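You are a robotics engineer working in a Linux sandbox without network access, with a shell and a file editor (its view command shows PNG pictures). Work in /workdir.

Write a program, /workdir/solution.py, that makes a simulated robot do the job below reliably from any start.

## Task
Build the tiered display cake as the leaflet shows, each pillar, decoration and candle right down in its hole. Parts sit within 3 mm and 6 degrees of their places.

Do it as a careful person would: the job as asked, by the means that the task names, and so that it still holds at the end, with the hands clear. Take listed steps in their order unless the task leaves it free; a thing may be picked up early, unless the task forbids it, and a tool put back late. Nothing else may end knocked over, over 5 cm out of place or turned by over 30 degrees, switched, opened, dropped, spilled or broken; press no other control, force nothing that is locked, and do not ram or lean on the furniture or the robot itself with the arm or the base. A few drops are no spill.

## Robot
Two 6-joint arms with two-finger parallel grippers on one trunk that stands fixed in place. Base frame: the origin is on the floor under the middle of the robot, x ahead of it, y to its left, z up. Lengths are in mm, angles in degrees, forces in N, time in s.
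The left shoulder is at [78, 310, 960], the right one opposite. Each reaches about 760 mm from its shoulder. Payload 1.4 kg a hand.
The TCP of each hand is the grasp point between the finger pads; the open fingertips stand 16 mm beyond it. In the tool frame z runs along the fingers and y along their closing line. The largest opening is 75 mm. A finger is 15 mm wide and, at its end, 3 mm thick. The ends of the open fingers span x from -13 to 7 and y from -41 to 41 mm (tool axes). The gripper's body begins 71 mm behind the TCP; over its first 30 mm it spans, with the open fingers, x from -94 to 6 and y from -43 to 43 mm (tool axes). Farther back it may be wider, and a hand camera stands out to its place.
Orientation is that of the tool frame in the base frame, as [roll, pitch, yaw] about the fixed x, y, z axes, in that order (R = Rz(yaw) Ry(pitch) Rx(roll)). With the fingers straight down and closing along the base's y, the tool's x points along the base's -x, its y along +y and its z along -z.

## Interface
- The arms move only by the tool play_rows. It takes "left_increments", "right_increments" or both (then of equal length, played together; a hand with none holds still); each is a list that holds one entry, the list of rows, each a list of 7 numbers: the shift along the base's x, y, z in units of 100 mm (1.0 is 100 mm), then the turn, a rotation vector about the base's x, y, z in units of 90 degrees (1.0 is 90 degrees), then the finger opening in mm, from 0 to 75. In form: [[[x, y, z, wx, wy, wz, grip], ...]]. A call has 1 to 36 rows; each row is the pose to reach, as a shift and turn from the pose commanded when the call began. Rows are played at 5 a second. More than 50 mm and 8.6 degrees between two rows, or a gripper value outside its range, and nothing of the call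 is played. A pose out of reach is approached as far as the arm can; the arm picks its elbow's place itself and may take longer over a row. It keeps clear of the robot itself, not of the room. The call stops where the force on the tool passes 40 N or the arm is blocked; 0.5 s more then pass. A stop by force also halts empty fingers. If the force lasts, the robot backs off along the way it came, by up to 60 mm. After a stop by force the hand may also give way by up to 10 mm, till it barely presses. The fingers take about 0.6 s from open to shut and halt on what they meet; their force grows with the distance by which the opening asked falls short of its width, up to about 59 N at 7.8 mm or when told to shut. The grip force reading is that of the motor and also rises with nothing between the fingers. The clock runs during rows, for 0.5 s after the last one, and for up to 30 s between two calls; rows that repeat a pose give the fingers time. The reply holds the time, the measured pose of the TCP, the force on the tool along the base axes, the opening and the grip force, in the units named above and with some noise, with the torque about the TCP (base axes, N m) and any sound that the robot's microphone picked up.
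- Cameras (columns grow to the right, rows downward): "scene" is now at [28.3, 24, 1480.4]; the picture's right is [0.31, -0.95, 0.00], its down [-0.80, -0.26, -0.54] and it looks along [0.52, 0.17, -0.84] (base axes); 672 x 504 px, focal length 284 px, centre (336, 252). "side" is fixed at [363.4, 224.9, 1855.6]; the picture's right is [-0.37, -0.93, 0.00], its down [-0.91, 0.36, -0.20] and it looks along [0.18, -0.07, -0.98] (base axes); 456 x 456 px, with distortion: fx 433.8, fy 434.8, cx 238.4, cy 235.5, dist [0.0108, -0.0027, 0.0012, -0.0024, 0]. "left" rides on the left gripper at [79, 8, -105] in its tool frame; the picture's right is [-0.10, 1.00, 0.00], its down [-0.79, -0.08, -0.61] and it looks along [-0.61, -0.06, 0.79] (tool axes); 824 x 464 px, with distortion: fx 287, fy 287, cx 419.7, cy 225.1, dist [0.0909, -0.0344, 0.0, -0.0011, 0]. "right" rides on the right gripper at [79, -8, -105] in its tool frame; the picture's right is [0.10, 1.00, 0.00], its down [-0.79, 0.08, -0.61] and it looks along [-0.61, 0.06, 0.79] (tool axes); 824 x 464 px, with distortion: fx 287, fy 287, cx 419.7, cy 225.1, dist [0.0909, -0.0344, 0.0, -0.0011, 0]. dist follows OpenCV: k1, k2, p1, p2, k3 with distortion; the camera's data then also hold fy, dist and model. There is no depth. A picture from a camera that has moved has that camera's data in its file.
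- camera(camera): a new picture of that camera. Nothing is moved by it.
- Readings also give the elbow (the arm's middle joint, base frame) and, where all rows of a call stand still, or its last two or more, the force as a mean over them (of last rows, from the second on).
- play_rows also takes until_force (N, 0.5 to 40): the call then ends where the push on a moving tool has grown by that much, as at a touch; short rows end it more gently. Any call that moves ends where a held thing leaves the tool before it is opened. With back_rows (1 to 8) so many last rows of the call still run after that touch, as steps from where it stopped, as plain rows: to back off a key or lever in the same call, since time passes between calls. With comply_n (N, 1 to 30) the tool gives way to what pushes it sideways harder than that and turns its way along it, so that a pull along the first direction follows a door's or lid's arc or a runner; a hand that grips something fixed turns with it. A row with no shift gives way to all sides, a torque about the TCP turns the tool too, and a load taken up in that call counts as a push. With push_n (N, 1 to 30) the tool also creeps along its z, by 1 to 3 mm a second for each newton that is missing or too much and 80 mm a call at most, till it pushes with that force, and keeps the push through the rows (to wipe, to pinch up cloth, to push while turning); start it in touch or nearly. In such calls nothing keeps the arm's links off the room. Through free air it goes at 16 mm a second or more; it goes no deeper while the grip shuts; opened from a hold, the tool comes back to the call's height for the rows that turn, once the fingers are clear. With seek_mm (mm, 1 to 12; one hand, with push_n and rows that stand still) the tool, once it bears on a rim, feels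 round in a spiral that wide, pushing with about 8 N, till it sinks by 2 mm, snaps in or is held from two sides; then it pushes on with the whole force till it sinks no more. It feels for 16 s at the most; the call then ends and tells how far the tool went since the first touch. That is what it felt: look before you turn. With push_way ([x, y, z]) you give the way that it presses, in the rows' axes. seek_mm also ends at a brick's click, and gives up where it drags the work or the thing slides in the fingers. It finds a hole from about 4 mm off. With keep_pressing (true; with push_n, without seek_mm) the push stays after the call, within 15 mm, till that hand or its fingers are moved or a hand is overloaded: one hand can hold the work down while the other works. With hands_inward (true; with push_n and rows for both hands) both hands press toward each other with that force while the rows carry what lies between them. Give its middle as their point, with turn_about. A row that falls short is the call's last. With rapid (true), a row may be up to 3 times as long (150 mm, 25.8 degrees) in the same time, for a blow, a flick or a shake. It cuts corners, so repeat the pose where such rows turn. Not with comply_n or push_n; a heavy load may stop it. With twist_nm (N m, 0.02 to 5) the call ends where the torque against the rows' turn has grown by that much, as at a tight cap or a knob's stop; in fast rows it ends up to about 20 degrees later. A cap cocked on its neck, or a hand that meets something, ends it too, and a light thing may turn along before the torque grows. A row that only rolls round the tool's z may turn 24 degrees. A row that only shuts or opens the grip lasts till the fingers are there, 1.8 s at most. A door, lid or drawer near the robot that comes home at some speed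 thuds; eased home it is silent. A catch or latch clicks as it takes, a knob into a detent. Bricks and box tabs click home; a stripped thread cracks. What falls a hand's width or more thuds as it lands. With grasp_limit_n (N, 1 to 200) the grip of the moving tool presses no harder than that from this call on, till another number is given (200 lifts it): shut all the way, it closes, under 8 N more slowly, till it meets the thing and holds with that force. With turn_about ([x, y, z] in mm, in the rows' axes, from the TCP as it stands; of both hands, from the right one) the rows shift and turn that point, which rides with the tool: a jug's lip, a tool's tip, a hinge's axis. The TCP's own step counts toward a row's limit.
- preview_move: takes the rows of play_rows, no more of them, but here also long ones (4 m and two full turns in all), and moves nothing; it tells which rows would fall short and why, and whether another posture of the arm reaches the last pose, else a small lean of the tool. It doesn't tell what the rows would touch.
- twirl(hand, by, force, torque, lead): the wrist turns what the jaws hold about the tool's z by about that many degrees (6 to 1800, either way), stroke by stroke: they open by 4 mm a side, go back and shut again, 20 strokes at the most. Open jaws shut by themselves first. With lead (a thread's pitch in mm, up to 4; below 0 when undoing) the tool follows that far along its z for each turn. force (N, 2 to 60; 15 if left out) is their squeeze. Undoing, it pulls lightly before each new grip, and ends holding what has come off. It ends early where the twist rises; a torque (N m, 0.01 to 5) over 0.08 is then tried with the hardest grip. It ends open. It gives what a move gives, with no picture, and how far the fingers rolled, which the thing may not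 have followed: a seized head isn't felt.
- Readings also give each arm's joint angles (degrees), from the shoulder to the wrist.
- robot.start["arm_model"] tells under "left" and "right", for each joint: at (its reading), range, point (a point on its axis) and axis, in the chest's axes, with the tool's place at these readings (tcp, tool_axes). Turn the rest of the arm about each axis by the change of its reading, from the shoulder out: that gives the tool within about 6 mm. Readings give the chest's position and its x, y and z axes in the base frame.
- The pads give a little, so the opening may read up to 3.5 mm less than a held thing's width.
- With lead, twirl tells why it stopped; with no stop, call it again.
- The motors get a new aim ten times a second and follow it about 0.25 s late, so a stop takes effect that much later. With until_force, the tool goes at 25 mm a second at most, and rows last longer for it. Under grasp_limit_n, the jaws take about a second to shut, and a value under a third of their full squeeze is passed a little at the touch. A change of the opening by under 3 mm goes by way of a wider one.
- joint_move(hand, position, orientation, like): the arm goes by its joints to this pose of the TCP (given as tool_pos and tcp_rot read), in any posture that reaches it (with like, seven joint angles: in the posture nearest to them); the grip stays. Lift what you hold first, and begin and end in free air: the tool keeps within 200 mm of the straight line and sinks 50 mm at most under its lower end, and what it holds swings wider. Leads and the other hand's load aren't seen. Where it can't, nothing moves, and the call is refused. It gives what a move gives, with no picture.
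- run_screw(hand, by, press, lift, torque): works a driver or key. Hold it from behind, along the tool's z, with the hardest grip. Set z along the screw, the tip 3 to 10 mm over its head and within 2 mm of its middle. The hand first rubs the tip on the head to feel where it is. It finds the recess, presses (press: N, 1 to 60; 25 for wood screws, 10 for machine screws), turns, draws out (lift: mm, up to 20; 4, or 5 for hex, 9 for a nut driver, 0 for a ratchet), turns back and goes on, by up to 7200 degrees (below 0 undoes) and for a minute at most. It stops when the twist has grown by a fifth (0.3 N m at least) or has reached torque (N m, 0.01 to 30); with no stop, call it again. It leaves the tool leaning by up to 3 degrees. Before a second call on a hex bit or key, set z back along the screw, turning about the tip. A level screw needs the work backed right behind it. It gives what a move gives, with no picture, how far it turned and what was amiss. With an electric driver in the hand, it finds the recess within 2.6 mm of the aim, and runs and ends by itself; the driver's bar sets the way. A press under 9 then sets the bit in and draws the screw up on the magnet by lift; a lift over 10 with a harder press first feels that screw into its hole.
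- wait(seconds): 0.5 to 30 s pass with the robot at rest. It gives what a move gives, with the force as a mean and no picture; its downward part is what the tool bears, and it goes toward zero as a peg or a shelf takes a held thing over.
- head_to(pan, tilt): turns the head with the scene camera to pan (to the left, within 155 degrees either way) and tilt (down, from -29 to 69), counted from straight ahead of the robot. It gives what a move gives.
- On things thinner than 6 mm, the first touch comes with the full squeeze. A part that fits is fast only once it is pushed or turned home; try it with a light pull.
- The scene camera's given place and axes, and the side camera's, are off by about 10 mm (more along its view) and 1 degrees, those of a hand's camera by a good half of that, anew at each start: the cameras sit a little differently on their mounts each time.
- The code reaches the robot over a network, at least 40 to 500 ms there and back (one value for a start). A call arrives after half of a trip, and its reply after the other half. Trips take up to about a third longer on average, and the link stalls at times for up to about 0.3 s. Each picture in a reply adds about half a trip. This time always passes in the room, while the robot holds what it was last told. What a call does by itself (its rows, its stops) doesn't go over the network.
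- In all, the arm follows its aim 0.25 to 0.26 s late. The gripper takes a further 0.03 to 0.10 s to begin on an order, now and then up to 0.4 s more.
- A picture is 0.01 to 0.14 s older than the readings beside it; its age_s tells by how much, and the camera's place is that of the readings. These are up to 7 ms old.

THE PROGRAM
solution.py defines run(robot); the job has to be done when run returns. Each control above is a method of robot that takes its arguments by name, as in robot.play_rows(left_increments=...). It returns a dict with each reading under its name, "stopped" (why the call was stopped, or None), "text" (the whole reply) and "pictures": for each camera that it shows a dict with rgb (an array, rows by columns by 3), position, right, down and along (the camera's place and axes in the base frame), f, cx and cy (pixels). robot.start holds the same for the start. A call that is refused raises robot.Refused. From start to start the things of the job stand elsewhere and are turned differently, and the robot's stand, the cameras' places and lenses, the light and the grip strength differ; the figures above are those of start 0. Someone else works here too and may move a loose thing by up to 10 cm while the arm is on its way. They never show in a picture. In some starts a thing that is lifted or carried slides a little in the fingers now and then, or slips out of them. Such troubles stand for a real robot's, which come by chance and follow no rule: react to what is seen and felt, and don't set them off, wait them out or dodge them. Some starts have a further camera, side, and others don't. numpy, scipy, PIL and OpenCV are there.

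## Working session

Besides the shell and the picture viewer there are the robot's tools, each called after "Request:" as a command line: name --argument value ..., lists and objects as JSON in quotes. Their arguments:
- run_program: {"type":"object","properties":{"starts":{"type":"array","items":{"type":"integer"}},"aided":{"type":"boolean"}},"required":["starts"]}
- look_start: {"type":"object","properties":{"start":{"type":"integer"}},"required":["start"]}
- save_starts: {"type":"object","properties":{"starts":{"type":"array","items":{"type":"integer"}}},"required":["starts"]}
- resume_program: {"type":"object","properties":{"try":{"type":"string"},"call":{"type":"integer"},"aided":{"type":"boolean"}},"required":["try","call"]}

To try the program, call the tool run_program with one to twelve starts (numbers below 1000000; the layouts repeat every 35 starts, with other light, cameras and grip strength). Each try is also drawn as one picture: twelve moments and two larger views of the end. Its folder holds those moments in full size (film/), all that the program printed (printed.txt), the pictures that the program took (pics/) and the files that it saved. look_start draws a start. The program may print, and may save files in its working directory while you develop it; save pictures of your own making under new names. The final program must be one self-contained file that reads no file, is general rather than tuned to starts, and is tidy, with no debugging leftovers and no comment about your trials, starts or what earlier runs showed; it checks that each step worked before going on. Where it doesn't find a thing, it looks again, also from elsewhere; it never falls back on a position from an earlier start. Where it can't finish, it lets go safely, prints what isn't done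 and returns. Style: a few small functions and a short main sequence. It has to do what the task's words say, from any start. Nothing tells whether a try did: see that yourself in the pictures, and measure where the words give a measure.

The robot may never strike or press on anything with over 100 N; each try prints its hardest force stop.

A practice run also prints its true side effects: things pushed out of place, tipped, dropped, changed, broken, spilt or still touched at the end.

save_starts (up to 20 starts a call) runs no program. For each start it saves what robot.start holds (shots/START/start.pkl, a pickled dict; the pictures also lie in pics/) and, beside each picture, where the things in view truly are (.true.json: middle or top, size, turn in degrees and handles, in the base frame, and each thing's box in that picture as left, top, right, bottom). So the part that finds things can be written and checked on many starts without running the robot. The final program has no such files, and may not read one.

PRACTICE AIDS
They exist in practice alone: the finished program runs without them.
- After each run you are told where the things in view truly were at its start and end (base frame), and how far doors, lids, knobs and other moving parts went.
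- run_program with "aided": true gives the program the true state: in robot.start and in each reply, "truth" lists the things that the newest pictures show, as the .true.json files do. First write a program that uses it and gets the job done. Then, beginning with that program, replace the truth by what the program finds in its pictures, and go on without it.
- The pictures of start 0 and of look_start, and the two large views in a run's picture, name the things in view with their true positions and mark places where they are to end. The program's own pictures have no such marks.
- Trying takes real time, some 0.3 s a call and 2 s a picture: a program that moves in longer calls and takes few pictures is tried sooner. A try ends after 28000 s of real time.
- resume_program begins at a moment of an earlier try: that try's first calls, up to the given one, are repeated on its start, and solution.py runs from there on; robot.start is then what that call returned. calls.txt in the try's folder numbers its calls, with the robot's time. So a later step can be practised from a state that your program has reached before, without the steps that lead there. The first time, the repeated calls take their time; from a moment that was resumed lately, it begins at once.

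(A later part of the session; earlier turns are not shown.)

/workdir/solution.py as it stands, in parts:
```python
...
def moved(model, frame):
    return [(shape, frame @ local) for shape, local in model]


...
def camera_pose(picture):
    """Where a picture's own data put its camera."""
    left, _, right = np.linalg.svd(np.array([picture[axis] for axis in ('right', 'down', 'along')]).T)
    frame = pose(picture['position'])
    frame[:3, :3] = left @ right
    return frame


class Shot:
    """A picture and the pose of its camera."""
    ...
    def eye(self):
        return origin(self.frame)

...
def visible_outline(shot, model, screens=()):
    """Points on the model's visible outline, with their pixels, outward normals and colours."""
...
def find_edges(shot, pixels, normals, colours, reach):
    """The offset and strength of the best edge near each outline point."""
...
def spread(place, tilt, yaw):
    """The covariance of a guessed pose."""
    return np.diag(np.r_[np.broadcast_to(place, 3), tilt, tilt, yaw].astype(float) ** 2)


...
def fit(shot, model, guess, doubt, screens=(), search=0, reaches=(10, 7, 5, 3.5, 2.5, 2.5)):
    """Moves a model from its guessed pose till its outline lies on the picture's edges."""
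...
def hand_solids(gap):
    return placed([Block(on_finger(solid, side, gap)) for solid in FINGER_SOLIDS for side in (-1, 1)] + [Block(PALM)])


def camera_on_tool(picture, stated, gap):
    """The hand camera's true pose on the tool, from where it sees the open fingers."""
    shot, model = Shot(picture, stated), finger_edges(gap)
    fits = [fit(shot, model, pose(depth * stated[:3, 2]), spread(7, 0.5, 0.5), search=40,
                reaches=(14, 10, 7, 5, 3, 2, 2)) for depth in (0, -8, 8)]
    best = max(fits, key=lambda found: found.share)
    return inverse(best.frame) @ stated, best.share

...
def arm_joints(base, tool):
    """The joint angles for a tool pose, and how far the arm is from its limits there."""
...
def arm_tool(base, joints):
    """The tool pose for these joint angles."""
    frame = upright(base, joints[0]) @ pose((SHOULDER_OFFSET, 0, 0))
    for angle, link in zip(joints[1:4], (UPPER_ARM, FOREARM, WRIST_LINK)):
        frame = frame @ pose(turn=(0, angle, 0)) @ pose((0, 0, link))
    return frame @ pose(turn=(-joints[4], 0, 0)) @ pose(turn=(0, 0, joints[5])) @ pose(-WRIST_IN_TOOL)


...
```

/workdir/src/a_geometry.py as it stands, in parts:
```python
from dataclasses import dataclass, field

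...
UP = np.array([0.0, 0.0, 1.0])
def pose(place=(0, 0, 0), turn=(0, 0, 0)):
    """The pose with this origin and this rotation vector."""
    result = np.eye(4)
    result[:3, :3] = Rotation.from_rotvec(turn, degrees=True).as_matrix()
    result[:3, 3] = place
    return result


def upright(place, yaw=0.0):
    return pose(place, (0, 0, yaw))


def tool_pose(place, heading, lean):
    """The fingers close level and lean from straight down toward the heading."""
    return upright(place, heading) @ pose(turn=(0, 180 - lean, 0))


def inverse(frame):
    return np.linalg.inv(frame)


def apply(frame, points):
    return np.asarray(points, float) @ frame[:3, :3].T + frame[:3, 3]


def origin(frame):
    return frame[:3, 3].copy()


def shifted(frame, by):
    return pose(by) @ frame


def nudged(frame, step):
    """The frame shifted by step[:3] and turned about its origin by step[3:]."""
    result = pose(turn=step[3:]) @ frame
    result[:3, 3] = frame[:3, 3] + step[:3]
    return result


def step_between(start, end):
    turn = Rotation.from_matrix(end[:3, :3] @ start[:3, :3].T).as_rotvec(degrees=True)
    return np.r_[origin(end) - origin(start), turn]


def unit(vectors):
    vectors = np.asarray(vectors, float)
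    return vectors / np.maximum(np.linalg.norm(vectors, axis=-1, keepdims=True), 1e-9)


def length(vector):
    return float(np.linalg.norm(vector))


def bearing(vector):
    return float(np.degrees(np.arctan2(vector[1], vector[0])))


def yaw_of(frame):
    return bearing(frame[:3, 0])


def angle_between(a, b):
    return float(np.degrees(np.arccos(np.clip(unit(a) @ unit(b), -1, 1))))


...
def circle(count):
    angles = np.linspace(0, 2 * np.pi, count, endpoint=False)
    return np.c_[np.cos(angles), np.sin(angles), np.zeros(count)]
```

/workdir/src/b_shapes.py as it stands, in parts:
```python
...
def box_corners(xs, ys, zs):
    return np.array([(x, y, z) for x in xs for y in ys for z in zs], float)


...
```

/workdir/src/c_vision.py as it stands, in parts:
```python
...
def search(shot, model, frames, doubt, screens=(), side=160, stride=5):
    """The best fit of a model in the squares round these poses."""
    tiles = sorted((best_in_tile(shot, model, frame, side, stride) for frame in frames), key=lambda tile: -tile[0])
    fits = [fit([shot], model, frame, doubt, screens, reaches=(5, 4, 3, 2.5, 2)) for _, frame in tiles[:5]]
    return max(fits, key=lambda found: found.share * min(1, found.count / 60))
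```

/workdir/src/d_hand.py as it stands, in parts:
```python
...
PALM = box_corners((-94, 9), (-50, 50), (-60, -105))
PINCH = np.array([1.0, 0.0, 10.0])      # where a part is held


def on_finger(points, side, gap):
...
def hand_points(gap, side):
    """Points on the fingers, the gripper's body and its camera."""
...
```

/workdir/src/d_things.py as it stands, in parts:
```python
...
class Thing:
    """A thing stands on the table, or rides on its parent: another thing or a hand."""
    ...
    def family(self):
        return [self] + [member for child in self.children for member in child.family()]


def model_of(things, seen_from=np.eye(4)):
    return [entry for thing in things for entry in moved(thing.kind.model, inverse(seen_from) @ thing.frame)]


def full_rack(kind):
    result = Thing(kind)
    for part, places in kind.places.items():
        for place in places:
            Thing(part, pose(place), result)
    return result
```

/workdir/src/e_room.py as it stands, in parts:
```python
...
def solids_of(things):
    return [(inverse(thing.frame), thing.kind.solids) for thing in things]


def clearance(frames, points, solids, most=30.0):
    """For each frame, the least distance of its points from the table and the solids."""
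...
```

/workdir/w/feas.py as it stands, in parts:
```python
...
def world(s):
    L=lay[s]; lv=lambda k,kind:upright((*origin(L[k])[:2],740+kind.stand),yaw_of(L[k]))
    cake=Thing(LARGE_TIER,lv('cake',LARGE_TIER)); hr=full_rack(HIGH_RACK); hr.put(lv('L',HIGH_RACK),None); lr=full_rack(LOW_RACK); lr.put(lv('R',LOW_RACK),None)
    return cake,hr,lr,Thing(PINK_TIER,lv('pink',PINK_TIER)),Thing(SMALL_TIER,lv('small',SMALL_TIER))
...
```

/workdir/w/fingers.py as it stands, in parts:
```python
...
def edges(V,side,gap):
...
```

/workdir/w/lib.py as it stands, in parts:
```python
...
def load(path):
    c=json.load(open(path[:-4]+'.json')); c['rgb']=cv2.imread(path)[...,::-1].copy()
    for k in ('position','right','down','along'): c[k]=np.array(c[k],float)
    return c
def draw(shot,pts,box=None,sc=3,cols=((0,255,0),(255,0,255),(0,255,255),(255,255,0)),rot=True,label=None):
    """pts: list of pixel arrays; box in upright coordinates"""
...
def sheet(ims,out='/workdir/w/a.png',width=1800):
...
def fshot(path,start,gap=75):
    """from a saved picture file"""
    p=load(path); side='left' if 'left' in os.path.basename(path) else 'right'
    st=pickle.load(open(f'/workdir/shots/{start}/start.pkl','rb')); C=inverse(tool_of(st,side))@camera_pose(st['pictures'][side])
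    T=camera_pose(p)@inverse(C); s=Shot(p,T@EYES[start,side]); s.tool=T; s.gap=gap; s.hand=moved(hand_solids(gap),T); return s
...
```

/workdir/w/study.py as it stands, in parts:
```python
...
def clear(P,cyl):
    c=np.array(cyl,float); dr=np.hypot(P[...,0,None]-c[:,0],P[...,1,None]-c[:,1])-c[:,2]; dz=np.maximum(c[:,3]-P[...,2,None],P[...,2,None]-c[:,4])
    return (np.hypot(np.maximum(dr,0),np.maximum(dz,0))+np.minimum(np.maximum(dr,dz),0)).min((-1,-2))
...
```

```bash
cd /workdir; cat > src/f_arm.py <<'E'

# ---------------------------------------------------------------- the arms

FRICTION = np.array([0.25, 0.9, 0.7, 0.55, 0.48, 0.37])     # how far each joint trails its command
SHAKE = FRICTION * (1, 1, -1, 1, 1, 1)                      # frees every joint but hardly moves the tool
MOST_ROWS = 36


class Trouble(Exception):
    """A step did not work."""


def plain_numbers(values):
    return np.asarray(values, float).tolist()


def straight_path(start, goal, pace=25.0, turn=4.5):
    step = step_between(start, goal)
    count = int(max(1, np.ceil(length(step[:3]) / pace), np.ceil(length(step[3:]) / turn)))
    return [nudged(start, step * (k + 1) / count) for k in range(count)]


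class Arm:
    """One arm. Its frame is the tool's true pose: the reading, corrected by what its camera has seen."""

    parent = None

    def __init__(self, robot, side):
        self.robot, self.side, self.children, self.root = robot, side, [], self
        self.base = np.array([60.0, 300.0 if side == 'left' else -300.0, 960.0])
        self.read(robot.start)
        self.command, self.opening = self.reading, 75.0
        self.offset, self.twist = np.zeros(3), np.eye(4)
        self.camera = inverse(self.reading) @ camera_pose(robot.start['pictures'][side])

    def read(self, reply):
        self.reading = pose(reply[f'{self.side}_tool_pos'])
        self.reading[:3, :3] = Rotation.from_euler('xyz', reply[f'{self.side}_tcp_rot'], degrees=True).as_matrix()
        self.gap = reply[f'{self.side}_finger_gap']

    @property
    def frame(self):
        return shifted(self.reading @ self.twist, self.offset)

    def correct(self, frame):
        self.offset = origin(frame) - origin(self.reading)
        self.twist[:3, :3] = self.reading[:3, :3].T @ frame[:3, :3]

    def solve(self, goal):
        return arm_joints(self.base, shifted(goal, -self.offset) @ self.twist.T)

    def joints(self, goal):
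        return self.solve(goal)[0]

    def reaches(self, goal, slack=8):
        return self.solve(goal)[1] > slack

    def frame_at(self, joints):
        return shifted(arm_tool(self.base, joints) @ self.twist, self.offset)

    def play(self, postures, **options):
        """Commands these joint angles in turn; tells whether all of them were played."""
        commands = [self.command]
        for joints in postures:
            commands += straight_path(commands[-1], arm_tool(self.base, joints), 48, 8.4)
        for first in range(1, len(commands), MOST_ROWS):
            part = commands[first:first + MOST_ROWS]
            rows = [plain_numbers([*step_between(self.command, goal) / np.repeat([100, 90], 3), self.opening])
                    for goal in part]
            reply = self.robot.play_rows(**{f'{self.side}_increments': [rows]}, **options)
            self.read(reply)
            self.reply = reply
            self.command = self.reading if reply['stopped'] else part[-1]
            if reply['stopped']:
                return False
        return True

    def follow(self, path, **options):
        """Takes the tool through these poses, leading each joint by its friction."""
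        last = self.joints(self.frame)
        lead, postures = arm_joints(self.base, self.command)[0] - last, []
        for goal in path:
            joints = self.joints(goal)
            lead = np.where(abs(joints - last) > 0.03, np.sign(joints - last) * FRICTION, lead)
            postures.append(joints + lead)
            last = joints
        return self.play(postures + postures[-1:], **options)

    def move(self, goal, pace=25.0, **options):
        return self.follow(straight_path(self.frame, goal, pace), **options)

    def settle(self, goal, within=0.6, tries=4, strength=2.0):
        """Brings the tool exactly to a pose nearby, with a fading shake that lets the joints slip."""
        swings = np.r_[np.linspace(strength, 0.35, 16) * (-1) ** np.arange(16), 0, 0]
        for _ in range(tries):
            self.play(self.joints(goal) + np.outer(swings, SHAKE))
            miss = step_between(goal, self.frame)
            self.command = nudged(self.command, 0.6 * miss)
            LOG('   settle', miss)
            if length(miss[:3] * (1, 1, 0.4)) < within:
                break

    def dip(self, depth):
        """Lowers the tool by the shoulder alone, so that no other joint slips."""
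        joints = arm_joints(self.base, self.command)[0]
        angle = np.degrees(depth / length((origin(self.frame) - self.base)[:2])) + FRICTION[1]
        self.play([joints + (0, turn, 0, 0, 0, 0) for turn in np.r_[np.linspace(0.5, angle, 6), angle]])

    def grip(self, opening, **options):
        self.opening = float(np.clip(opening, 0, 75))
        self.play([arm_joints(self.base, self.command)[0]] * 3, **options)

    def picture(self):
        return self.robot.camera(camera=self.side)['pictures'][self.side]

    def look(self):
        return Shot(self.picture(), self.frame @ self.camera)

    def screens(self):
        return moved(hand_solids(self.gap), self.frame) + model_of(self.children)

    def points(self, gap=None):
        """Points on the hand and on what it holds, in the tool frame."""
        held = [apply(thing.local, circle(12) * (radius + depth, radius + width, 0) + z * UP)
                for thing in self.children for depth, width, radius, *heights in thing.kind.solids for z in heights]
        return np.vstack([hand_points(self.gap if gap is None else gap, self.side), *held])

    def solids(self):
        return [(inverse(self.frame), [(6, 42, 0, -60, 16)]),
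                (inverse(self.frame @ pose((-10, 0, 0))), [(60, 0, 45, -200, -40)])]

E
cat > src/g_world.py <<'E'

# ---------------------------------------------------------------- the scene

GOOD_SHARE = 0.5


class World:
    """The two arms and all that is known to stand on the table."""

    def __init__(self, robot):
        self.robot = robot
        self.left, self.right = self.arms = Arm(robot, 'left'), Arm(robot, 'right')
        self.things = []

    def other(self, arm):
        return self.right if arm is self.left else self.left

    def standing(self, but=None):
        """All things that no hand holds."""
        skip = but.family() if but else []
        return [member for thing in self.things if not thing.parent for member in thing.family() if member not in skip]

    def screens(self, but):
        """All that may hide a thing."""
        hands = [entry for arm in self.arms for entry in moved(hand_solids(arm.gap), arm.frame)]
        held = [thing for arm in self.arms for thing in arm.children if thing is not but]
        return hands + model_of(held + self.standing(but))


def own_model(thing):
    return model_of(thing.family(), thing.frame)


def find_on_table(world, shot, thing, centres, yaws=(0,)):
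    """Searches the squares round these centres; tells whether the thing is there."""
    frames = [upright((x, y, TABLE_TOP + thing.kind.stand), yaw) for x, y in centres for yaw in yaws]
    found = search(shot, own_model(thing), frames, spread((8, 8, 2), 0.5, 8), world.screens(thing))
    LOG('find', thing.kind.name, origin(found.frame), yaw_of(found.frame), found.share, found.count)
    if found.share < GOOD_SHARE:
        return False
    thing.put(upright((*origin(found.frame)[:2], TABLE_TOP + thing.kind.stand), yaw_of(found.frame)), None)
    return True


def best_turn(shot, model, frame, screens, span):
    """The frame turned to where most of the model's outline lies on edges."""
    def score(turn):
        _, pixels, normals, colours = visible_outline(shot, moved(model, frame @ upright((0, 0, 0), turn)), screens)
        return find_edges(shot, pixels, normals, colours, 3)[1].clip(0, 25).mean() if len(pixels) else 0
    return frame @ upright((0, 0, 0), max(np.arange(-span, span + 1, 3), key=score))


def sight(world, arm, thing, slip=3.0, turn=1.0, leading=True):
    """Takes a picture and brings the thing and the arm into agreement with it.

    The thing stands level at a known height, which corrects the arm. Where it is on
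    the table is taken from a leading arm, while a helping arm is itself corrected.
    """
    shot, guess, model, screens = arm.look(), thing.frame, own_model(thing), world.screens(thing)
    lever = np.eye(6)
    lever[:3, 3:] = np.radians(np.cross(np.eye(3), origin(guess) - origin(arm.frame))).T
    free = spread((slip + 3, slip + 3, 0), 0, turn + 1) * leading
    doubt = free + lever @ (spread((0.1, 0.1, 4), 1.5, 0.05) if leading else spread(6, 1.5, 2)) @ lever.T
    found = fit([shot], model, guess, doubt, screens, search=15 + slip)
    if turn > 3 and thing.kind.period:
        found = fit([shot], model, best_turn(shot, model, found.frame, screens, turn), doubt, screens, reaches=(5, 3.5, 2.5, 2.5))
    LOG('  sight', arm.side, thing.kind.name, step_between(guess, found.frame), 'share %.2f' % found.share, found.count)
    SEEN(shot, moved(model, found.frame), screens, thing.kind.name)
    if found.share < GOOD_SHARE or found.count < 50:
        return None
    step = free @ np.linalg.solve(doubt, step_between(guess, found.frame))
    thing.put(nudged(guess, step), None)
    shot.frame = thing.frame @ inverse(found.frame) @ shot.frame
    arm.correct(shot.frame @ inverse(arm.camera))
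    return shot


# ---------------------------------------------------------------- travelling

def pulled_in(arm, frame, by):
    return shifted(frame, -by * unit((origin(frame) - arm.base) * (1, 1, 0)))


def via(arm, frame, height, back):
    """A pose within reach, above this one and drawn back toward the shoulder."""
    frame = pulled_in(arm, shifted(frame, UP * max(0, height - frame[2, 3])), back)
    for _ in range(20):
        if arm.reaches(frame, 3):
            break
        frame = pulled_in(arm, frame, 10)
    return frame


def joint_path(arm, start, goal):
    first, last = arm.joints(start), arm.joints(goal)
    count = len(straight_path(start, goal)) + 1
    return [arm.frame_at(joints) for joints in np.linspace(first, last, count + 1)[1:]]


def travel(world, arm, goal, margin=18.0):
    """Takes the hand to a pose on the lowest way that is clear."""
    solids, points, start = solids_of(world.standing()) + world.other(arm).solids(), arm.points(), arm.frame
    ends = clearance([start, goal], points, solids)
    best, low = None, min(start[2, 3], goal[2, 3])
    for rise, back in sorted(product(range(0, 330, 30), (0, 60, 130)), key=sum):
        first, second = via(arm, start, low + rise, back), via(arm, goal, low + rise, back)
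        path = straight_path(start, first) + joint_path(arm, first, second) + straight_path(second, goal)
        away = np.array([[length(origin(frame) - origin(end)) for end in (start, goal)] for frame in path])
        spare = (clearance(path, points, solids) - np.minimum((ends - 3 + away / 12).min(1), margin)).min()
        if best is None or spare > best[0]:
            best = spare, path
        if spare >= 0:
            break
    LOG('  travel', arm.side, origin(goal), 'rise', rise, back, 'spare %.1f' % best[0], ends, len(best[1]))
    if best[0] < -10 or not arm.follow(best[1]):
        raise Trouble(f'the {arm.side} hand found no free way')


def resting_pose(arm):
    sign = np.sign(arm.base[1])
    return tool_pose(arm.base + (170, sign * 230, 90), sign * 50, 25)


def calibrate(arm):
    """Finds the hand's camera on its mount, with the fingers against the bare wall."""
    stated, best = arm.camera, 0.0
    for lean, height in ((70, 140), (85, 200), (45, 100)):
        arm.move(tool_pose(arm.base + (430, np.sign(arm.base[1]) * 120, height), 0, lean))
        camera, share = camera_on_tool(arm.picture(), stated, 75)
        LOG('calib', arm.side, share, step_between(stated, camera))
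        if share > best:
            arm.camera, best = camera, share
        if best > 0.85:
            return


def survey(world, things):
    """Finds the things with the head's camera, from several sides if need be."""
    table = list(product((440, 600, 760), range(-320, 700, 160)))
    for pan, tilt in ((15, 52), (35, 48), (-8, 50), (15, 40)):
        world.robot.head_to(pan=pan, tilt=tilt)
        picture = world.robot.camera(camera='scene')['pictures']['scene']
        shot = Shot(picture, camera_pose(picture))
        for thing in things:
            yaws = range(-30, 31, 10) if thing.kind.period == 360 else (0,)
            if thing not in world.things and find_on_table(world, shot, thing, table, yaws):
                world.things.append(thing)
        if all(thing in world.things for thing in things):
            return
    raise Trouble('not found: ' + ', '.join(thing.kind.name for thing in things if thing not in world.things))

E
sed -i 's/^from dataclasses import dataclass, field$/from dataclasses import dataclass, field\nfrom itertools import product/' src/a_geometry.py
cat > w/dev.py <<'E'
import pickle, time
def LOG(*a):
    with np.printoptions(suppress=True,precision=1,linewidth=200,floatmode='fixed'): print(*[('%.2f'%x if isinstance(x,float) else x) for x in a],file=open('log.txt','a'))
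_N=[0]
def SEEN(shot,model,screens,name):
    _N[0]+=1; pix=visible_outline(shot,model,screens)[1]
    pickle.dump(dict(name=name,rgb=cv2.imencode('.jpg',shot.rgb.astype(np.uint8)[...,::-1],[1,97])[1],frame=shot.frame,focal=shot.focal,centre=shot.centre,dist=shot.dist,pix=pix,frames=[f for _,f in model][:1]),open('seen%04d.pkl'%_N[0],'wb')); LOG('      #%d'%_N[0])
E
cat > w/build.sh <<'E'
#!/bin/bash
# build.sh [extra file]: solution = sources + dev helpers + extra
cd /workdir; cat src/[a-y]_*.py w/dev.py ${1:-src/z_main.py} > solution.py; python3 -m pyflakes solution.py 2>/dev/null | head; python3 -c "import ast;ast.parse(open('/workdir/solution.py').read())"
E
chmod +x w/build.sh
cat >> w/lib.py <<'E'
def LOG(*a): print(*a)
def SEEN(*a): pass
def rundir(r): return sorted(glob.glob(f'/workdir/runs/{r}*'))[-1]
def seen(r,n):
    e=pickle.load(open(rundir(r)+'/seen%04d.pkl'%n,'rb')); rgb=cv2.imdecode(e['rgb'],1)[...,::-1]
    s=Shot(dict(rgb=rgb,f=e['focal'][0],fy=e['focal'][1],cx=e['centre'][0],cy=e['centre'][1],dist=e['dist']),e['frame']); s.pix=e['pix']; s.name=e['name']; s.frames=e['frames']; return s
E
cat > w/show.py <<'E'
"""show.py run scale n1 n2 ... ; n suffixed with f = full frame, p = no overlay"""
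from lib import *
r,sc=sys.argv[1],float(sys.argv[2]); ims=[]
for a in sys.argv[3:]:
    n=int(a.rstrip('fpw')); s=seen(r,n); full='f' in a or not len(s.pix); box=[0,0,*s.size] if full else None
    if not full:
        p=s.size-1-s.pix; m=45 if 'w' in a else 15; box=[*np.maximum(p.min(0)-m,0).astype(int),*np.minimum(p.max(0)+m,s.size).astype(int)]
    k=0.6 if full else min(sc,620/(box[2]-box[0]),520/(box[3]-box[1]))
    ims.append(draw(s,[] if 'p' in a else [s.pix[::2]],box,k,label=f'{n} {s.name}'))
sheet(ims,width=1500)
E
cat > w/x_turn.py <<'E'
def run(robot):
    W=World(robot); L,R=W.arms
    for a in W.arms: calibrate(a); a.follow(joint_path(a,a.frame,resting_pose(a)))
    cake=Thing(LARGE_TIER); T=[cake,full_rack(HIGH_RACK),full_rack(LOW_RACK),Thing(PINK_TIER),Thing(SMALL_TIER)]; survey(W,T)
    home=None
    def tips(frame,b,lift=0,r=70): return upright(origin(frame),b)@tool_pose((-r,0,lift),0,55)@pose((-6.3,0,-16))
    for push in (10,15,20,25,30,20):
        b=bearing(origin(cake.frame)-L.base)-22
        travel(W,L,tips(cake.frame,b,60)); sight(W,L,cake,10,40); sight(W,L,cake)
        if home is None: home=cake.frame
        before=cake.frame
        L.move(tips(cake.frame,b,3),pace=12)
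        q=arm_joints(L.base,L.command)[0]; o=dict(push_n=push,push_way=[0,0,-1]); L.play([q]*12,**o); LOG('pressed',step_between(tips(before,b),L.frame),L.reply['left_contact_force'],L.reply['stopped'])
        sight(W,L,cake); LOG('after press',step_between(before,cake.frame))
        c0=L.command; C=origin(cake.frame)-L.offset; f0=L.frame
        L.play([arm_joints(L.base,pose(C)@upright((0,0,0),a)@pose(-C)@c0)[0] for a in np.r_[np.arange(2,45,2),44,44]],**o); LOG('turned',step_between(f0,L.frame),L.reply['left_contact_force'],L.reply['stopped'])
        L.command=L.reading
        L.move(shifted(L.frame,(0,0,70))); 
        cake.put(cake.frame@upright((0,0,0),25),None); sight(W,L,cake,25,30); L.settle(L.frame,tries=1); sight(W,L,cake)
        LOG('PUSH',push,step_between(before,cake.frame))
E
w/build.sh w/x_turn.py
```

```text
(no output)
```

Request:
run_program --starts '[0]'

```text
start 0: the program ran to its end; ended at 164 s after 74 calls; force stops 4, the hardest at 41 N; side effects: none; picture: runs/015_start0/film.png
truly, at the start (base frame, mm): large cake tier middle [548.0, 180.0, 781.0], turned -94.0 degrees; cake pillar middle [504.0, 609.0, 796.0], turned -92.0 degrees; sugar rose middle [448.0, 611.0, 781.0], turned -92.0 degrees; candle holder middle [478.0, -231.0, 765.0], turned -91.0 degrees; cake candle middle [534.0, -232.0, 780.0], turned -91.0 degrees; cake pillar middle [503.0, 559.0, 796.0], turned -92.0 degrees; sugar rose middle [447.0, 561.0, 781.0], turned -92.0 degrees; candle holder middle [479.0, -181.0, 765.0], turned -91.0 degrees; cake candle middle [535.0, -182.0, 780.0], turned -91.0 degrees; cake pillar middle [501.0, 509.0, 796.0], turned -92.0 degrees; sugar rose middle [445.0, 511.0, 781.0], turned -92.0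 degrees; candle holder middle [480.0, -131.0, 765.0], turned -91.0 degrees; cake candle middle [536.0, -132.0, 780.0], turned -91.0 degrees; cake pillar middle [500.0, 459.0, 796.0], turned -92.0 degrees; sugar rose middle [444.0, 461.0, 781.0], turned -92.0 degrees; candle holder middle [481.0, -81.0, 765.0], turned -91.0 degrees
truly, at the end (base frame, mm): large cake tier middle [617.0, 131.0, 781.0], turned -78.0 degrees; cake pillar middle [504.0, 609.0, 796.0], turned -92.0 degrees; sugar rose middle [448.0, 611.0, 781.0], turned -92.0 degrees; candle holder middle [478.0, -231.0, 765.0], turned -91.0 degrees; cake candle middle [534.0, -232.0, 780.0], turned -91.0 degrees; cake pillar middle [503.0, 559.0, 796.0], turned -92.0 degrees; sugar rose middle [447.0, 561.0, 781.0], turned -92.0 degrees; candle holder middle [479.0, -181.0, 765.0], turned -91.0 degrees; cake candle middle [535.0, -182.0, 780.0], turned -91.0 degrees; cake pillar middle [501.0, 509.0, 796.0], turned -92.0 degrees; sugar rose middle [445.0, 511.0, 781.0], turned -92.0 degrees; candle holder middle [480.0, -131.0, 765.0], turned -91.0 degrees; cake candle middle [536.0, -132.0, 780.0], turned -91.0 degrees; cake pillar middle [500.0, 459.0, 796.0], turned -92.0 degrees; sugar rose middle [444.0, 461.0, 781.0], turned -92.0 degrees; candle holder middle [481.0, -81.0, 765.0], turned -91.0 degrees
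```

```bash
cd /workdir; cat runs/015_start0/log.txt | grep -v '^      #'
```

```text
calib left 0.99 [-6.2 -3.7 11.2 -0.1  0.0  0.1]
calib right 0.94 [ 6.9 -2.7  1.0  0.1  0.3 -0.1]
find large tier [551.2 166.8 824.0] -3.95 0.93 562
find high rack [478.0 500.0 783.2] -2.02 0.99 1327
find low rack [ 510.8 -148.2  768.1] -1.59 0.97 800
find pink tier [689.4 399.4 814.3] -6.21 0.96 380
find small tier [655.4 -56.1 785.2] 0.00 0.83 205
  travel left [487.8 214.8 896.3] rise 0 0 spare 12.0 [30.0 30.0] 24
  sight left large tier [-0.6  9.7  8.3  0.8 -2.9 -1.1] share 0.88 329
  sight left large tier [ 0.1 -0.0  0.1  0.0  0.0 -0.0] share 0.87 329
pressed [10.1 -4.6 -2.4 -1.8 -4.5 -2.5] [-4.7, 2.6, 9.9] None
  sight left large tier [ 3.7  0.7 -2.1  0.5  0.2 -0.0] share 0.77 195
after press [ 3.8  0.6  0.0  0.0  0.0 -0.0]
turned [  7.1 -57.1  -7.3  -9.1  -3.4  49.6] [-4.9, 6.0, 11.2] None
  sight left large tier [ 23.8 -20.4   3.0   1.5   0.6   3.1] share 0.18 500
   settle [-34.6   1.1 -53.5   4.0  11.8  -4.0]
  sight left large tier [ 1.8 -8.9  5.6  0.9  0.6  0.1] share 0.23 200
PUSH 10 [ 3.8  0.6  0.0  0.0  0.0 25.0]
  travel left [486.6 223.0 896.3] rise 0 60 spare 12.0 [12.2 30.0] 17
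  sight left large tier [ 8.7 -1.6  1.6 -0.1 -0.7 22.3] share 0.17 421
  sight left large tier [ 6.3  2.5  9.9 -1.1 -1.0  0.6] share 0.18 435
pressed [-16.4   1.9 -80.6   2.5   2.6  -2.2] [-6.1, 4.6, 14.5] None
  sight left large tier [-3.0 -1.0 -5.0  0.1  0.3  0.0] share 0.34 171
after press [0.0 0.0 0.0 0.0 0.0 0.0]
turned [-6.9  0.1  2.0 -0.4 -0.5 12.9] [1.2, 0.4, 0.8] stopped in row 8 (left hand): the force on the tool passed its limit at 40 N (the readings are from after the stop); the commanded pose is now the measured one
  sight left large tier [10.2  3.4  5.6  0.2 -0.1 20.3] share 0.13 487
   settle [-1.6  0.2 -4.0  0.2  0.4  0.4]
  sight left large tier [-0.6  3.4  3.8 -0.1  0.0 -0.0] share 0.18 260
PUSH 15 [ 0.0  0.0  0.0  0.0  0.0 25.0]
  travel left [486.6 223.0 896.3] rise 0 0 spare 3.0 [-5.8 30.0] 7
  sight left large tier [  5.0 -18.3   4.6  -0.8  -2.5  -9.8] share 0.24 337
  sight left large tier [-3.9 -7.4  6.9 -1.5 -2.1 -0.7] share 0.14 328
pressed [  1.1  -0.3 -68.0  -0.0  -0.5   0.1] [-0.7, 0.3, 4.8] None
  sight left large tier [ 7.4  4.1 -1.2 -0.9 -0.1  0.0] share 0.28 187
after press [0.0 0.0 0.0 0.0 0.0 0.0]
turned [  9.8 -30.5   2.2   4.7  -7.4  46.2] [-3.5, 12.1, 23.8] None
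  sight left large tier [ 40.5 -14.2   4.1   0.1   1.3 -15.3] share 0.35 234
   settle [-24.7 -27.2 -43.1  -7.5   5.2  -1.7]
  sight left large tier [ 0.4 -0.9  2.0 -1.4 -0.1 -0.0] share 0.35 149
PUSH 20 [ 0.0  0.0  0.0  0.0  0.0 25.0]
  travel left [486.6 223.0 896.3] rise 0 60 spare 3.2 [-7.8 30.0] 17
  sight left large tier [10.0 -2.2  4.6 -1.4 -0.7 32.1] share 0.11 397
  sight left large tier [ 6.3  4.0  7.6 -0.6 -1.9 -0.3] share 0.09 394
pressed [-17.5 -14.9 -79.4  -1.3   4.9  -1.5] [-12.3, 3.8, 20.2] None
  sight left large tier [ 1.0  3.4 -3.0 -0.0  1.2 -0.0] share 0.23 201
after press [0.0 0.0 0.0 0.0 0.0 0.0]
turned [ 6.6 -9.1  0.4  0.5 -5.2 14.3] [0.1, -0.1, 1.8] stopped in row 10 (left hand): the force on the tool passed its limit at 40 N (the readings are from after the stop); the commanded pose is now the measured one
  sight left large tier [  2.7   3.7   0.8  -0.6   0.1 -30.9] share 0.08 235
   settle [-2.2  0.0 -3.8  0.1  0.6 -0.0]
  sight left large tier [ 1.5 -1.9 -0.4 -0.6  0.5 -0.0] share 0.09 236
PUSH 25 [ 0.0  0.0  0.0  0.0  0.0 25.0]
  travel left [486.6 223.0 896.3] rise 0 0 spare 3.0 [-14.1  30.0] 7
  sight left large tier [ 14.1 -15.2   5.6  -0.8  -0.6   6.4] share 0.13 353
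  sight left large tier [ 2.9 -5.1 10.8 -2.2 -1.3  0.5] share 0.14 342
pressed [ -4.6  -0.1 -76.9   0.1   1.0  -0.2] [-2.9, 1.0, 5.4] None
  sight left large tier [ 0.8  0.8  1.2 -0.1  0.6 -0.0] share 0.17 200
after press [0.0 0.0 0.0 0.0 0.0 0.0]
turned [ 0.2  0.1 -1.4  0.4 -2.8  5.2] [-0.2, 2.1, 0.6] stopped in row 6 (left hand): the force on the tool passed its limit at 41 N (the readings are from after the stop); the commanded pose is now the measured one
  sight left large tier [  3.3 -16.8   1.5  -1.9   0.1 -28.4] share 0.17 242
   settle [-1.8 -0.5 -4.6 -0.0  0.6  0.6]
  sight left large tier [ 7.7  2.6  1.3  1.0 -0.7  0.0] share 0.13 239
PUSH 30 [ 0.0  0.0  0.0  0.0  0.0 25.0]
  travel left [486.6 223.0 896.3] rise 0 0 spare 3.0 [-14.6  30.0] 6
  sight left large tier [ -5.1  -3.0  -0.1  -0.7  -0.5 -17.2] share 0.12 324
  sight left large tier [ 8.2 -4.8 10.1 -2.5 -2.8 -0.6] share 0.15 341
pressed [ -2.9   0.2 -72.9   0.2   0.7   0.3] [-1.0, 0.2, 3.6] None
  sight left large tier [ 3.1  1.0 -1.0  0.1  0.2 -0.0] share 0.19 198
after press [0.0 0.0 0.0 0.0 0.0 0.0]
turned [-0.2 -1.1 -5.3  0.3 -2.5  5.9] [0.8, 1.4, 0.5] stopped in row 6 (left hand): the force on the tool passed its limit at 40 N (the readings are from after the stop); the commanded pose is now the measured one
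  sight left large tier [ 28.1  -5.9   1.1   0.5   0.4 -20.8] share 0.14 259
   settle [-2.9  0.5 -5.3  0.1  0.9  0.5]
  sight left large tier [ 0.6  4.6 -1.8 -0.1 -0.3 -0.0] share 0.10 238
PUSH 20 [ 0.0  0.0  0.0  0.0  0.0 25.0]
```

```bash
cd /workdir/w; python3 show.py 015 2 1f 3f 4f 5f 6f 7f; sed -n 1,30p ../runs/015_start0/calls.txt | cut -c1-160
```

```text
1 4.2 s play_rows
2 4.5 s camera
3 9.1 s play_rows
4 13.5 s play_rows
5 13.8 s camera
6 18.4 s play_rows
7 19.8 s head_to
8 20.1 s camera
9 37.8 s play_rows
10 38.2 s camera
11 39.0 s camera
12 41.1 s play_rows
13 44.4 s play_rows
14 44.7 s camera
15 50.6 s play_rows
16 52.3 s play_rows
17 52.6 s camera
18 57.6 s play_rows
19 57.9 s camera
20 62.8 s play_rows
21 63.2 s camera
22 64.0 s camera
23 66.1 s play_rows
24 69.3 s play_rows
25 69.6 s camera
26 72.2 s play_rows
27 73.9 s play_rows
28 74.2 s camera
29 79.2 s play_rows
30 79.6 s camera
```

View /workdir/w/a.png

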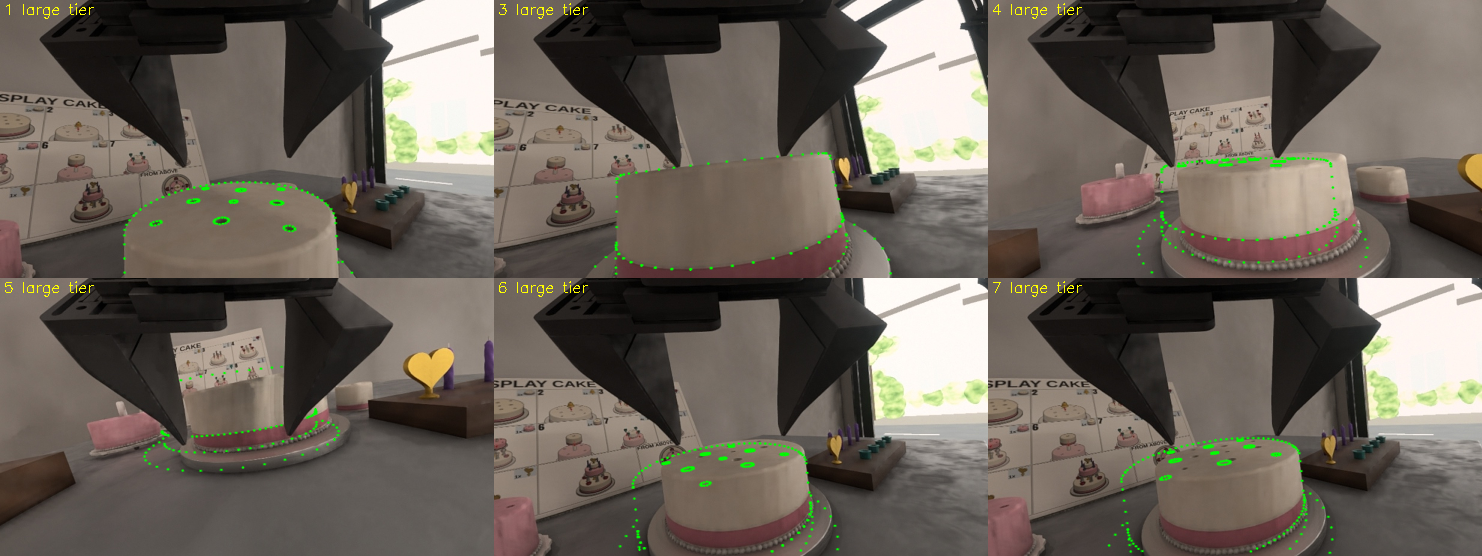

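```bash
cd /workdir; python3 - <<'E'
s=open('src/f_arm.py').read()
s=s.replace("MOST_ROWS = 36\n","STIFFNESS = np.array([80, 80, 80, 40, 10, 10])              # N m for each radian that it trails\nMOST_ROWS = 36\n")
s=s.replace('''    def follow(self, path, **options):
        """Takes the tool through these poses, leading each joint by its friction."""
        last = self.joints(self.frame)
        lead, postures = arm_joints(self.base, self.command)[0] - last, []
        for goal in path:
            joints = self.joints(goal)
            lead = np.where(abs(joints - last) > 0.03, np.sign(joints - last) * FRICTION, lead)
            postures.append(joints + lead)
            last = joints
''','''    def give(self, joints, force):
        """How far the joints yield when the fingertips exert this force."""
        tips = np.array([apply(arm_tool(self.base, joints + turn), TIP) for turn in np.vstack([np.zeros(6), np.eye(6)])])
        return np.degrees(np.degrees((tips[1:] - tips[0]) @ force / 1000) / STIFFNESS)

    def follow(self, path, forces=None, **options):
        """Takes the tool through these poses, leading each joint by its friction and by its give."""
        last = self.joints(self.frame)
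        lead, postures = np.clip(arm_joints(self.base, self.command)[0] - last, -FRICTION, FRICTION), []
        for index, goal in enumerate(path):
            joints = self.joints(goal)
            lead = np.where(abs(joints - last) > 0.03, np.sign(joints - last) * FRICTION, lead)
            postures.append(joints + lead + (0 if forces is None else self.give(joints, forces[index])))
            last = joints
''')
open('src/f_arm.py','w').write(s)
s=open('src/d_hand.py').read()
s=s.replace("PINCH = np.array([1.0, 0.0, 10.0])      # where a part is held\n","PINCH = np.array([1.0, 0.0, 10.0])      # where a part is held\nTIP = np.array([6.3, 0.0, 16.0])        # the lowest point of leaning fingers\n")
open('src/d_hand.py','w').write(s)
s=open('src/g_world.py').read()
s=s.replace('''def sight(world, arm, thing, slip=3.0, turn=1.0, leading=True):
    """Takes a picture and brings the thing and the arm into agreement with it.
''','''def agree(world, arm, shot, thing, slip, turn, leading=True):
    """Brings the thing, the arm and the arm's picture into agreement; tells whether they do agree.
''')
s=s.replace("shot, guess, model, screens = arm.look(), thing.frame,","guess, model, screens = thing.frame,")
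s=s.replace("        return None\n    step = free","        return False\n    step = free")
s=s.replace('''inverse(arm.camera))
    return shot
''','''inverse(arm.camera))
    return True


def find_nearby(world, shot, thing):
    centres = origin(thing.frame)[:2] + box_corners((-80, 80), (-80, 80), [0])[:, :2]
    turns = range(-40, 41, 10) if thing.kind.period == 360 else (0,)
    return find_on_table(world, shot, thing, centres, np.add(turns, yaw_of(thing.frame)))


def sight(world, arm, thing, slip=3.0, turn=1.0):
    """A picture that agrees with the thing. If the thing has moved, it is looked for, also from farther off."""
    shot = arm.look()
    if agree(world, arm, shot, thing, slip, turn):
        return shot
    last_seen = thing.frame
    for side in (None, 0, 35, -35):
        thing.put(last_seen, None)
        if side is not None:
            travel(world, arm, lookout(arm, origin(last_seen), side))
            shot = arm.look()
        if find_nearby(world, shot, thing) and agree(world, arm, shot, thing, 8, 45):
            return shot
    thing.put(last_seen, None)
    raise Trouble(f'the {thing.kind.name} was lost from sight')


def lookout(arm, place, side):
    """A pose from which the hand's camera sees a place from above and afar."""
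    heading = bearing(place - arm.base) + side
    return via(arm, tool_pose((*place[:2], TABLE_TOP + 290), heading, 25) @ pose((0, 0, 0)), 0, 0) if False else \\
        via(arm, tool_pose(apply(upright((*place[:2], TABLE_TOP), heading), (-190, 0, 290)), heading, 25), 0, 0)
''')
s=s.replace('''    return via(arm, tool_pose((*place[:2], TABLE_TOP + 290), heading, 25) @ pose((0, 0, 0)), 0, 0) if False else \\
        via(''','''    return via(''')
open('src/g_world.py','w').write(s)
E
cat > src/h_turn.py <<'E'

# ---------------------------------------------------------------- turning the cake
# A fingertip presses on the large tier's top and draws it to and fro, off centre, so that it turns.

PRESS, DRAW = 11.0, 6.0     # N
TOUCH_RADIUS = 82.0
GYRATION = 98.0             # the mean radius at which the plate rubs on the table


def drawn_along(cake, spot, direction, steps):
    """The cake's poses, 10 mm apart, as a force in this direction draws it by a spot of its own."""
    frames, force = [cake], upright((0, 0, 0), direction)[:3, 0]
    for _ in range(steps):
        spin = np.cross(frames[-1][:3, :3] @ spot, force) / GYRATION ** 2
        frames.append(nudged(frames[-1], 10 * np.r_[force, np.degrees(spin)]))
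    return frames


def hand_on_cake(world, arm, cake, spot, frames):
    """The hand's poses with a fingertip on this spot while the cake moves, if it has room."""
    points = arm.points(0)
    points = points[points[:, 2] < 12]
    own, others = solids_of(cake.family()[1:]), solids_of(world.standing(cake))
    touches = [tool_pose(spot, bearing(-spot) + skew, lean) @ pose(-TIP)
               for skew in (0, 20, -20, 40, -40) for lean in (50, 58, 42)]
    touches = [touch for touch in touches if all(arm.reaches(frame @ touch, 25) for frame in (frames[0], frames[-1]))]
    if not touches:
        return None
    room = np.minimum(clearance(cake.frame @ touches, arm.points(0), own),
                      np.min([clearance(frame @ touches, points, others) for frame in frames[::2] + frames[-1:]], 0))
    best = np.minimum(room, 20).argmax()
    return [frame @ touches[best] for frame in frames] if room[best] > 12 else None


def next_stroke(world, arm, cake, home, turn):
    """The stroke that gains most of this turn while it keeps the cake near its home."""
    def cost(frame):
        away = (origin(frame) - home)[:2]
        return abs(turn - step_between(cake.frame, frame)[5]) + length(away * (1, 1.5)) ** 2 / 250

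    rim, others, strokes = circle(24) * 118 - 76 * UP, solids_of(world.standing(cake)), []
    for spot in TOUCH_RADIUS * circle(36):
        if angle_between(cake.frame[:3, :3] @ spot, (arm.base - origin(cake.frame)) * (1, 1, 0)) < 85:
            for direction in range(0, 360, 20):
                frames = drawn_along(cake.frame, spot, direction, 8)
                frames = frames[:2 + int(np.argmin([cost(frame) for frame in frames[1:]]))]
                strokes.append((cost(frames[-1]), spot, direction, frames))
    for _, spot, direction, frames in sorted(strokes, key=lambda stroke: stroke[0]):
        path = hand_on_cake(world, arm, cake, spot, frames)
        if path and clearance(frames[-1:], rim + 20 * UP, others)[0] > 15:
            return path, frames[-1], upright((0, 0, 0), direction)[:3, 0]
    raise Trouble('the cake cannot be turned')


def stroke(world, arm, cake, home, turn):
    """Turns the cake by part of this angle; tells by how much."""
    path, end, way = next_stroke(world, arm, cake, home, turn)
    path, end = inverse(cake.frame) @ path, inverse(cake.frame) @ end
    travel(world, arm, shifted(cake.frame @ path[0], 40 * UP))
    sight(world, arm, cake, 6, 2)
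    before, path = cake.frame, list(cake.frame @ path)
    arm.move(shifted(path[0], 3 * UP), pace=12)
    press, draw = -PRESS * UP, DRAW * way
    ramp = [press * share for share in (0, 0.25, 0.5, 0.75, 1)] + [press + draw / 2]
    arm.follow(path[:1] * len(ramp) + path + path[-1:], ramp + [press + draw] * (len(path) + 1))
    LOG('  dragged', step_between(path[-1], arm.frame), arm.reply['left_contact_force'], arm.reply['stopped'], 'way', way, len(path))
    DATA(arm)
    arm.follow([arm.frame] * 4 + straight_path(arm.frame, shifted(arm.frame, 50 * UP), 15), ramp[:0:-1][:4] + [0 * UP] * 4)
    cake.put(before @ end, None)
    sight(world, arm, cake, 12, 15)
    LOG('STROKE planned', step_between(before, before @ end)[[0, 1, 5]], 'got', step_between(before, cake.frame)[[0, 1, 5]], 'away', origin(cake.frame) - home)
    return step_between(before, cake.frame)[5]


def turn_cake(world, cake, home, turn, within=5.0):
    arm = world.left
    arm.grip(0, grasp_limit_n=20)
    for _ in range(12 + int(abs(turn) / 8)):
        if abs(turn) < within:
            return
        turn -= stroke(world, arm, cake, home, turn)
    raise Trouble('the cake would not turn')

E
cat >> w/dev.py <<'E'
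_D=[]
def DATA(arm):
    _D.append(dict(cmd=arm.command,tool=arm.reading,f=arm.reply[arm.side+'_contact_force'],t=arm.reply[arm.side+'_wrist_torque'],base=arm.base)); pickle.dump(_D,open('D.pkl','wb'))
E
cat > w/x_turn.py <<'E'
def run(robot):
    W=World(robot); L,R=W.arms
    for a in W.arms: calibrate(a); a.follow(joint_path(a,a.frame,resting_pose(a)))
    cake=Thing(LARGE_TIER); T=[cake,full_rack(HIGH_RACK),full_rack(LOW_RACK),Thing(PINK_TIER),Thing(SMALL_TIER)]; survey(W,T)
    travel(W,L,lookout(L,origin(cake.frame),0)); sight(W,L,cake,15,40); home=origin(cake.frame)-(30,0,0)
    turn_cake(W,cake,home,90); turn_cake(W,cake,home,-90)
E
w/build.sh w/x_turn.py
```

```text
(no output)
```

Request:
run_program --starts '[0]'

```text
start 0: the program crashed; ended at 99 s after 29 calls; force stops 1, the hardest at 40 N; side effects: none; picture: runs/016_start0/film.png
truly, at the start (base frame, mm): large cake tier middle [548.0, 180.0, 781.0], turned -94.0 degrees; cake pillar middle [504.0, 609.0, 796.0], turned -92.0 degrees; sugar rose middle [448.0, 611.0, 781.0], turned -92.0 degrees; candle holder middle [478.0, -231.0, 765.0], turned -91.0 degrees; cake candle middle [534.0, -232.0, 780.0], turned -91.0 degrees; cake pillar middle [503.0, 559.0, 796.0], turned -92.0 degrees; sugar rose middle [447.0, 561.0, 781.0], turned -92.0 degrees; candle holder middle [479.0, -181.0, 765.0], turned -91.0 degrees; cake candle middle [535.0, -182.0, 780.0], turned -91.0 degrees; cake pillar middle [501.0, 509.0, 796.0], turned -92.0 degrees; sugar rose middle [445.0, 511.0, 781.0], turned -92.0 degrees; candle holder middle [480.0, -131.0, 765.0], turned -91.0 degrees; cake candle middle [536.0, -132.0, 780.0], turned -91.0 degrees; cake pillar middle [500.0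, 459.0, 796.0], turned -92.0 degrees; sugar rose middle [444.0, 461.0, 781.0], turned -92.0 degrees; candle holder middle [481.0, -81.0, 765.0], turned -91.0 degrees
truly, at the end (base frame, mm): large cake tier middle [484.0, 180.0, 781.0], turned -66.0 degrees; cake pillar middle [504.0, 609.0, 796.0], turned -92.0 degrees; sugar rose middle [448.0, 611.0, 781.0], turned -92.0 degrees; candle holder middle [478.0, -231.0, 765.0], turned -91.0 degrees; cake candle middle [534.0, -232.0, 780.0], turned -91.0 degrees; cake pillar middle [503.0, 559.0, 796.0], turned -92.0 degrees; sugar rose middle [447.0, 561.0, 781.0], turned -92.0 degrees; candle holder middle [479.0, -181.0, 765.0], turned -91.0 degrees; cake candle middle [535.0, -182.0, 780.0], turned -91.0 degrees; cake pillar middle [501.0, 509.0, 796.0], turned -92.0 degrees; sugar rose middle [445.0, 511.0, 781.0], turned -92.0 degrees; candle holder middle [480.0, -131.0, 765.0], turned -91.0 degrees; cake candle middle [536.0, -132.0, 780.0], turned -91.0 degrees; cake pillar middle [500.0, 459.0, 796.0], turned -92.0 degrees; sugar rose middle [444.0, 461.0, 781.0], turned -92.0 degrees; candle holder middle [481.0, -81.0, 765.0], turned -91.0 degrees
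Traceback (most recent call last):
  File "solution.py", line 1096, in run
    turn_cake(W,cake,home,90); turn_cake(W,cake,home,-90)
    ~~~~~~~~~^^^^^^^^^^^^^^^^
  File "solution.py", line 1078, in turn_cake
    turn -= stroke(world, arm, cake, home, turn)
            ~~~~~~^^^^^^^^^^^^^^^^^^^^^^^^^^^^^^
  File "solution.py", line 1067, in stroke
    sight(world, arm, cake, 12, 15)
    ~~~~~^^^^^^^^^^^^^^^^^^^^^^^^^^
  File "solution.py", line 915, in sight
    raise Trouble(f'the {thing.kind.name} was lost from sight')
<run_path>.Trouble: the large tier was lost from sight
```

```bash
cd /workdir; cat runs/016_start0/log.txt | grep -v '^      #' | tail -n +8 | head -90; cat runs/016_start0/printed.txt | tail
```

```text
  travel left [ 367.8  216.5 1030.0] rise 0 0 spare 12.0 [30.0 30.0] 18
  sight left large tier [ 3.9  4.9  7.7  0.0 -1.8 -1.3] share 0.95 543
  travel left [554.8 259.0 878.1] rise 0 0 spare 12.0 [30.0 30.0] 17
  sight left large tier [ 1.4 10.2 -3.2  1.7 -2.3  0.6] share 0.91 394
  dragged [12.0  3.9  1.1  0.5 -4.5  1.1] [5.2, 1.8, 7.9] None way [-1.0  0.0  0.0] 9
  sight left large tier [ 10.5  -2.2   5.9  -1.2  -0.4 -13.0] share 0.90 405
STROKE planned [-80.0  -0.8  37.7] got [-70.0  -1.5  24.7] away [-40.8   7.1   0.0]
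  travel left [406.5 126.3 877.1] rise 0 0 spare 12.0 [30.0 30.0] 12
  sight left large tier [ 0.2 -6.4 -2.8 -2.3  0.2 -0.1] share 0.88 356
  dragged [-48.6   6.8 -12.6  -4.0  -0.6 -17.7] [2.8, -2.5, -1.6] stopped in row 14 (left hand): the force on the tool passed its limit at 40 N (the readings are from after the stop); the commanded pose is now the measured one way [ 0.9 -0.3  0.0] 9
  sight left large tier [16.7 -5.8  8.1  1.5 -0.4  9.2] share 0.19 477
find large tier [485.0 174.4 820.4] 57.01 0.32 306
  travel left [ 371.7  203.4 1030.0] rise 0 0 spare 12.0 [30.0 30.0] 13
find large tier [486.9 174.6 820.8] 56.97 0.43 406
  travel left [ 372.3   89.1 1030.0] rise 0 0 spare 12.0 [30.0 30.0] 11
find large tier [484.9 165.5 816.5] 56.97 0.46 429
  travel left [ 436.8  297.3 1030.0] rise 0 0 spare 12.0 [30.0 30.0] 19
find large tier [488.8 185.8 817.9] 57.15 0.36 428
    ~~~~~~~~~^^^^^^^^^^^^^^^^
  File "solution.py", line 1078, in turn_cake
    turn -= stroke(world, arm, cake, home, turn)
            ~~~~~~^^^^^^^^^^^^^^^^^^^^^^^^^^^^^^
  File "solution.py", line 1067, in stroke
    sight(world, arm, cake, 12, 15)
    ~~~~~^^^^^^^^^^^^^^^^^^^^^^^^^^
  File "solution.py", line 915, in sight
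    raise Trouble(f'the {thing.kind.name} was lost from sight')
<run_path>.Trouble: the large tier was lost from sight
```

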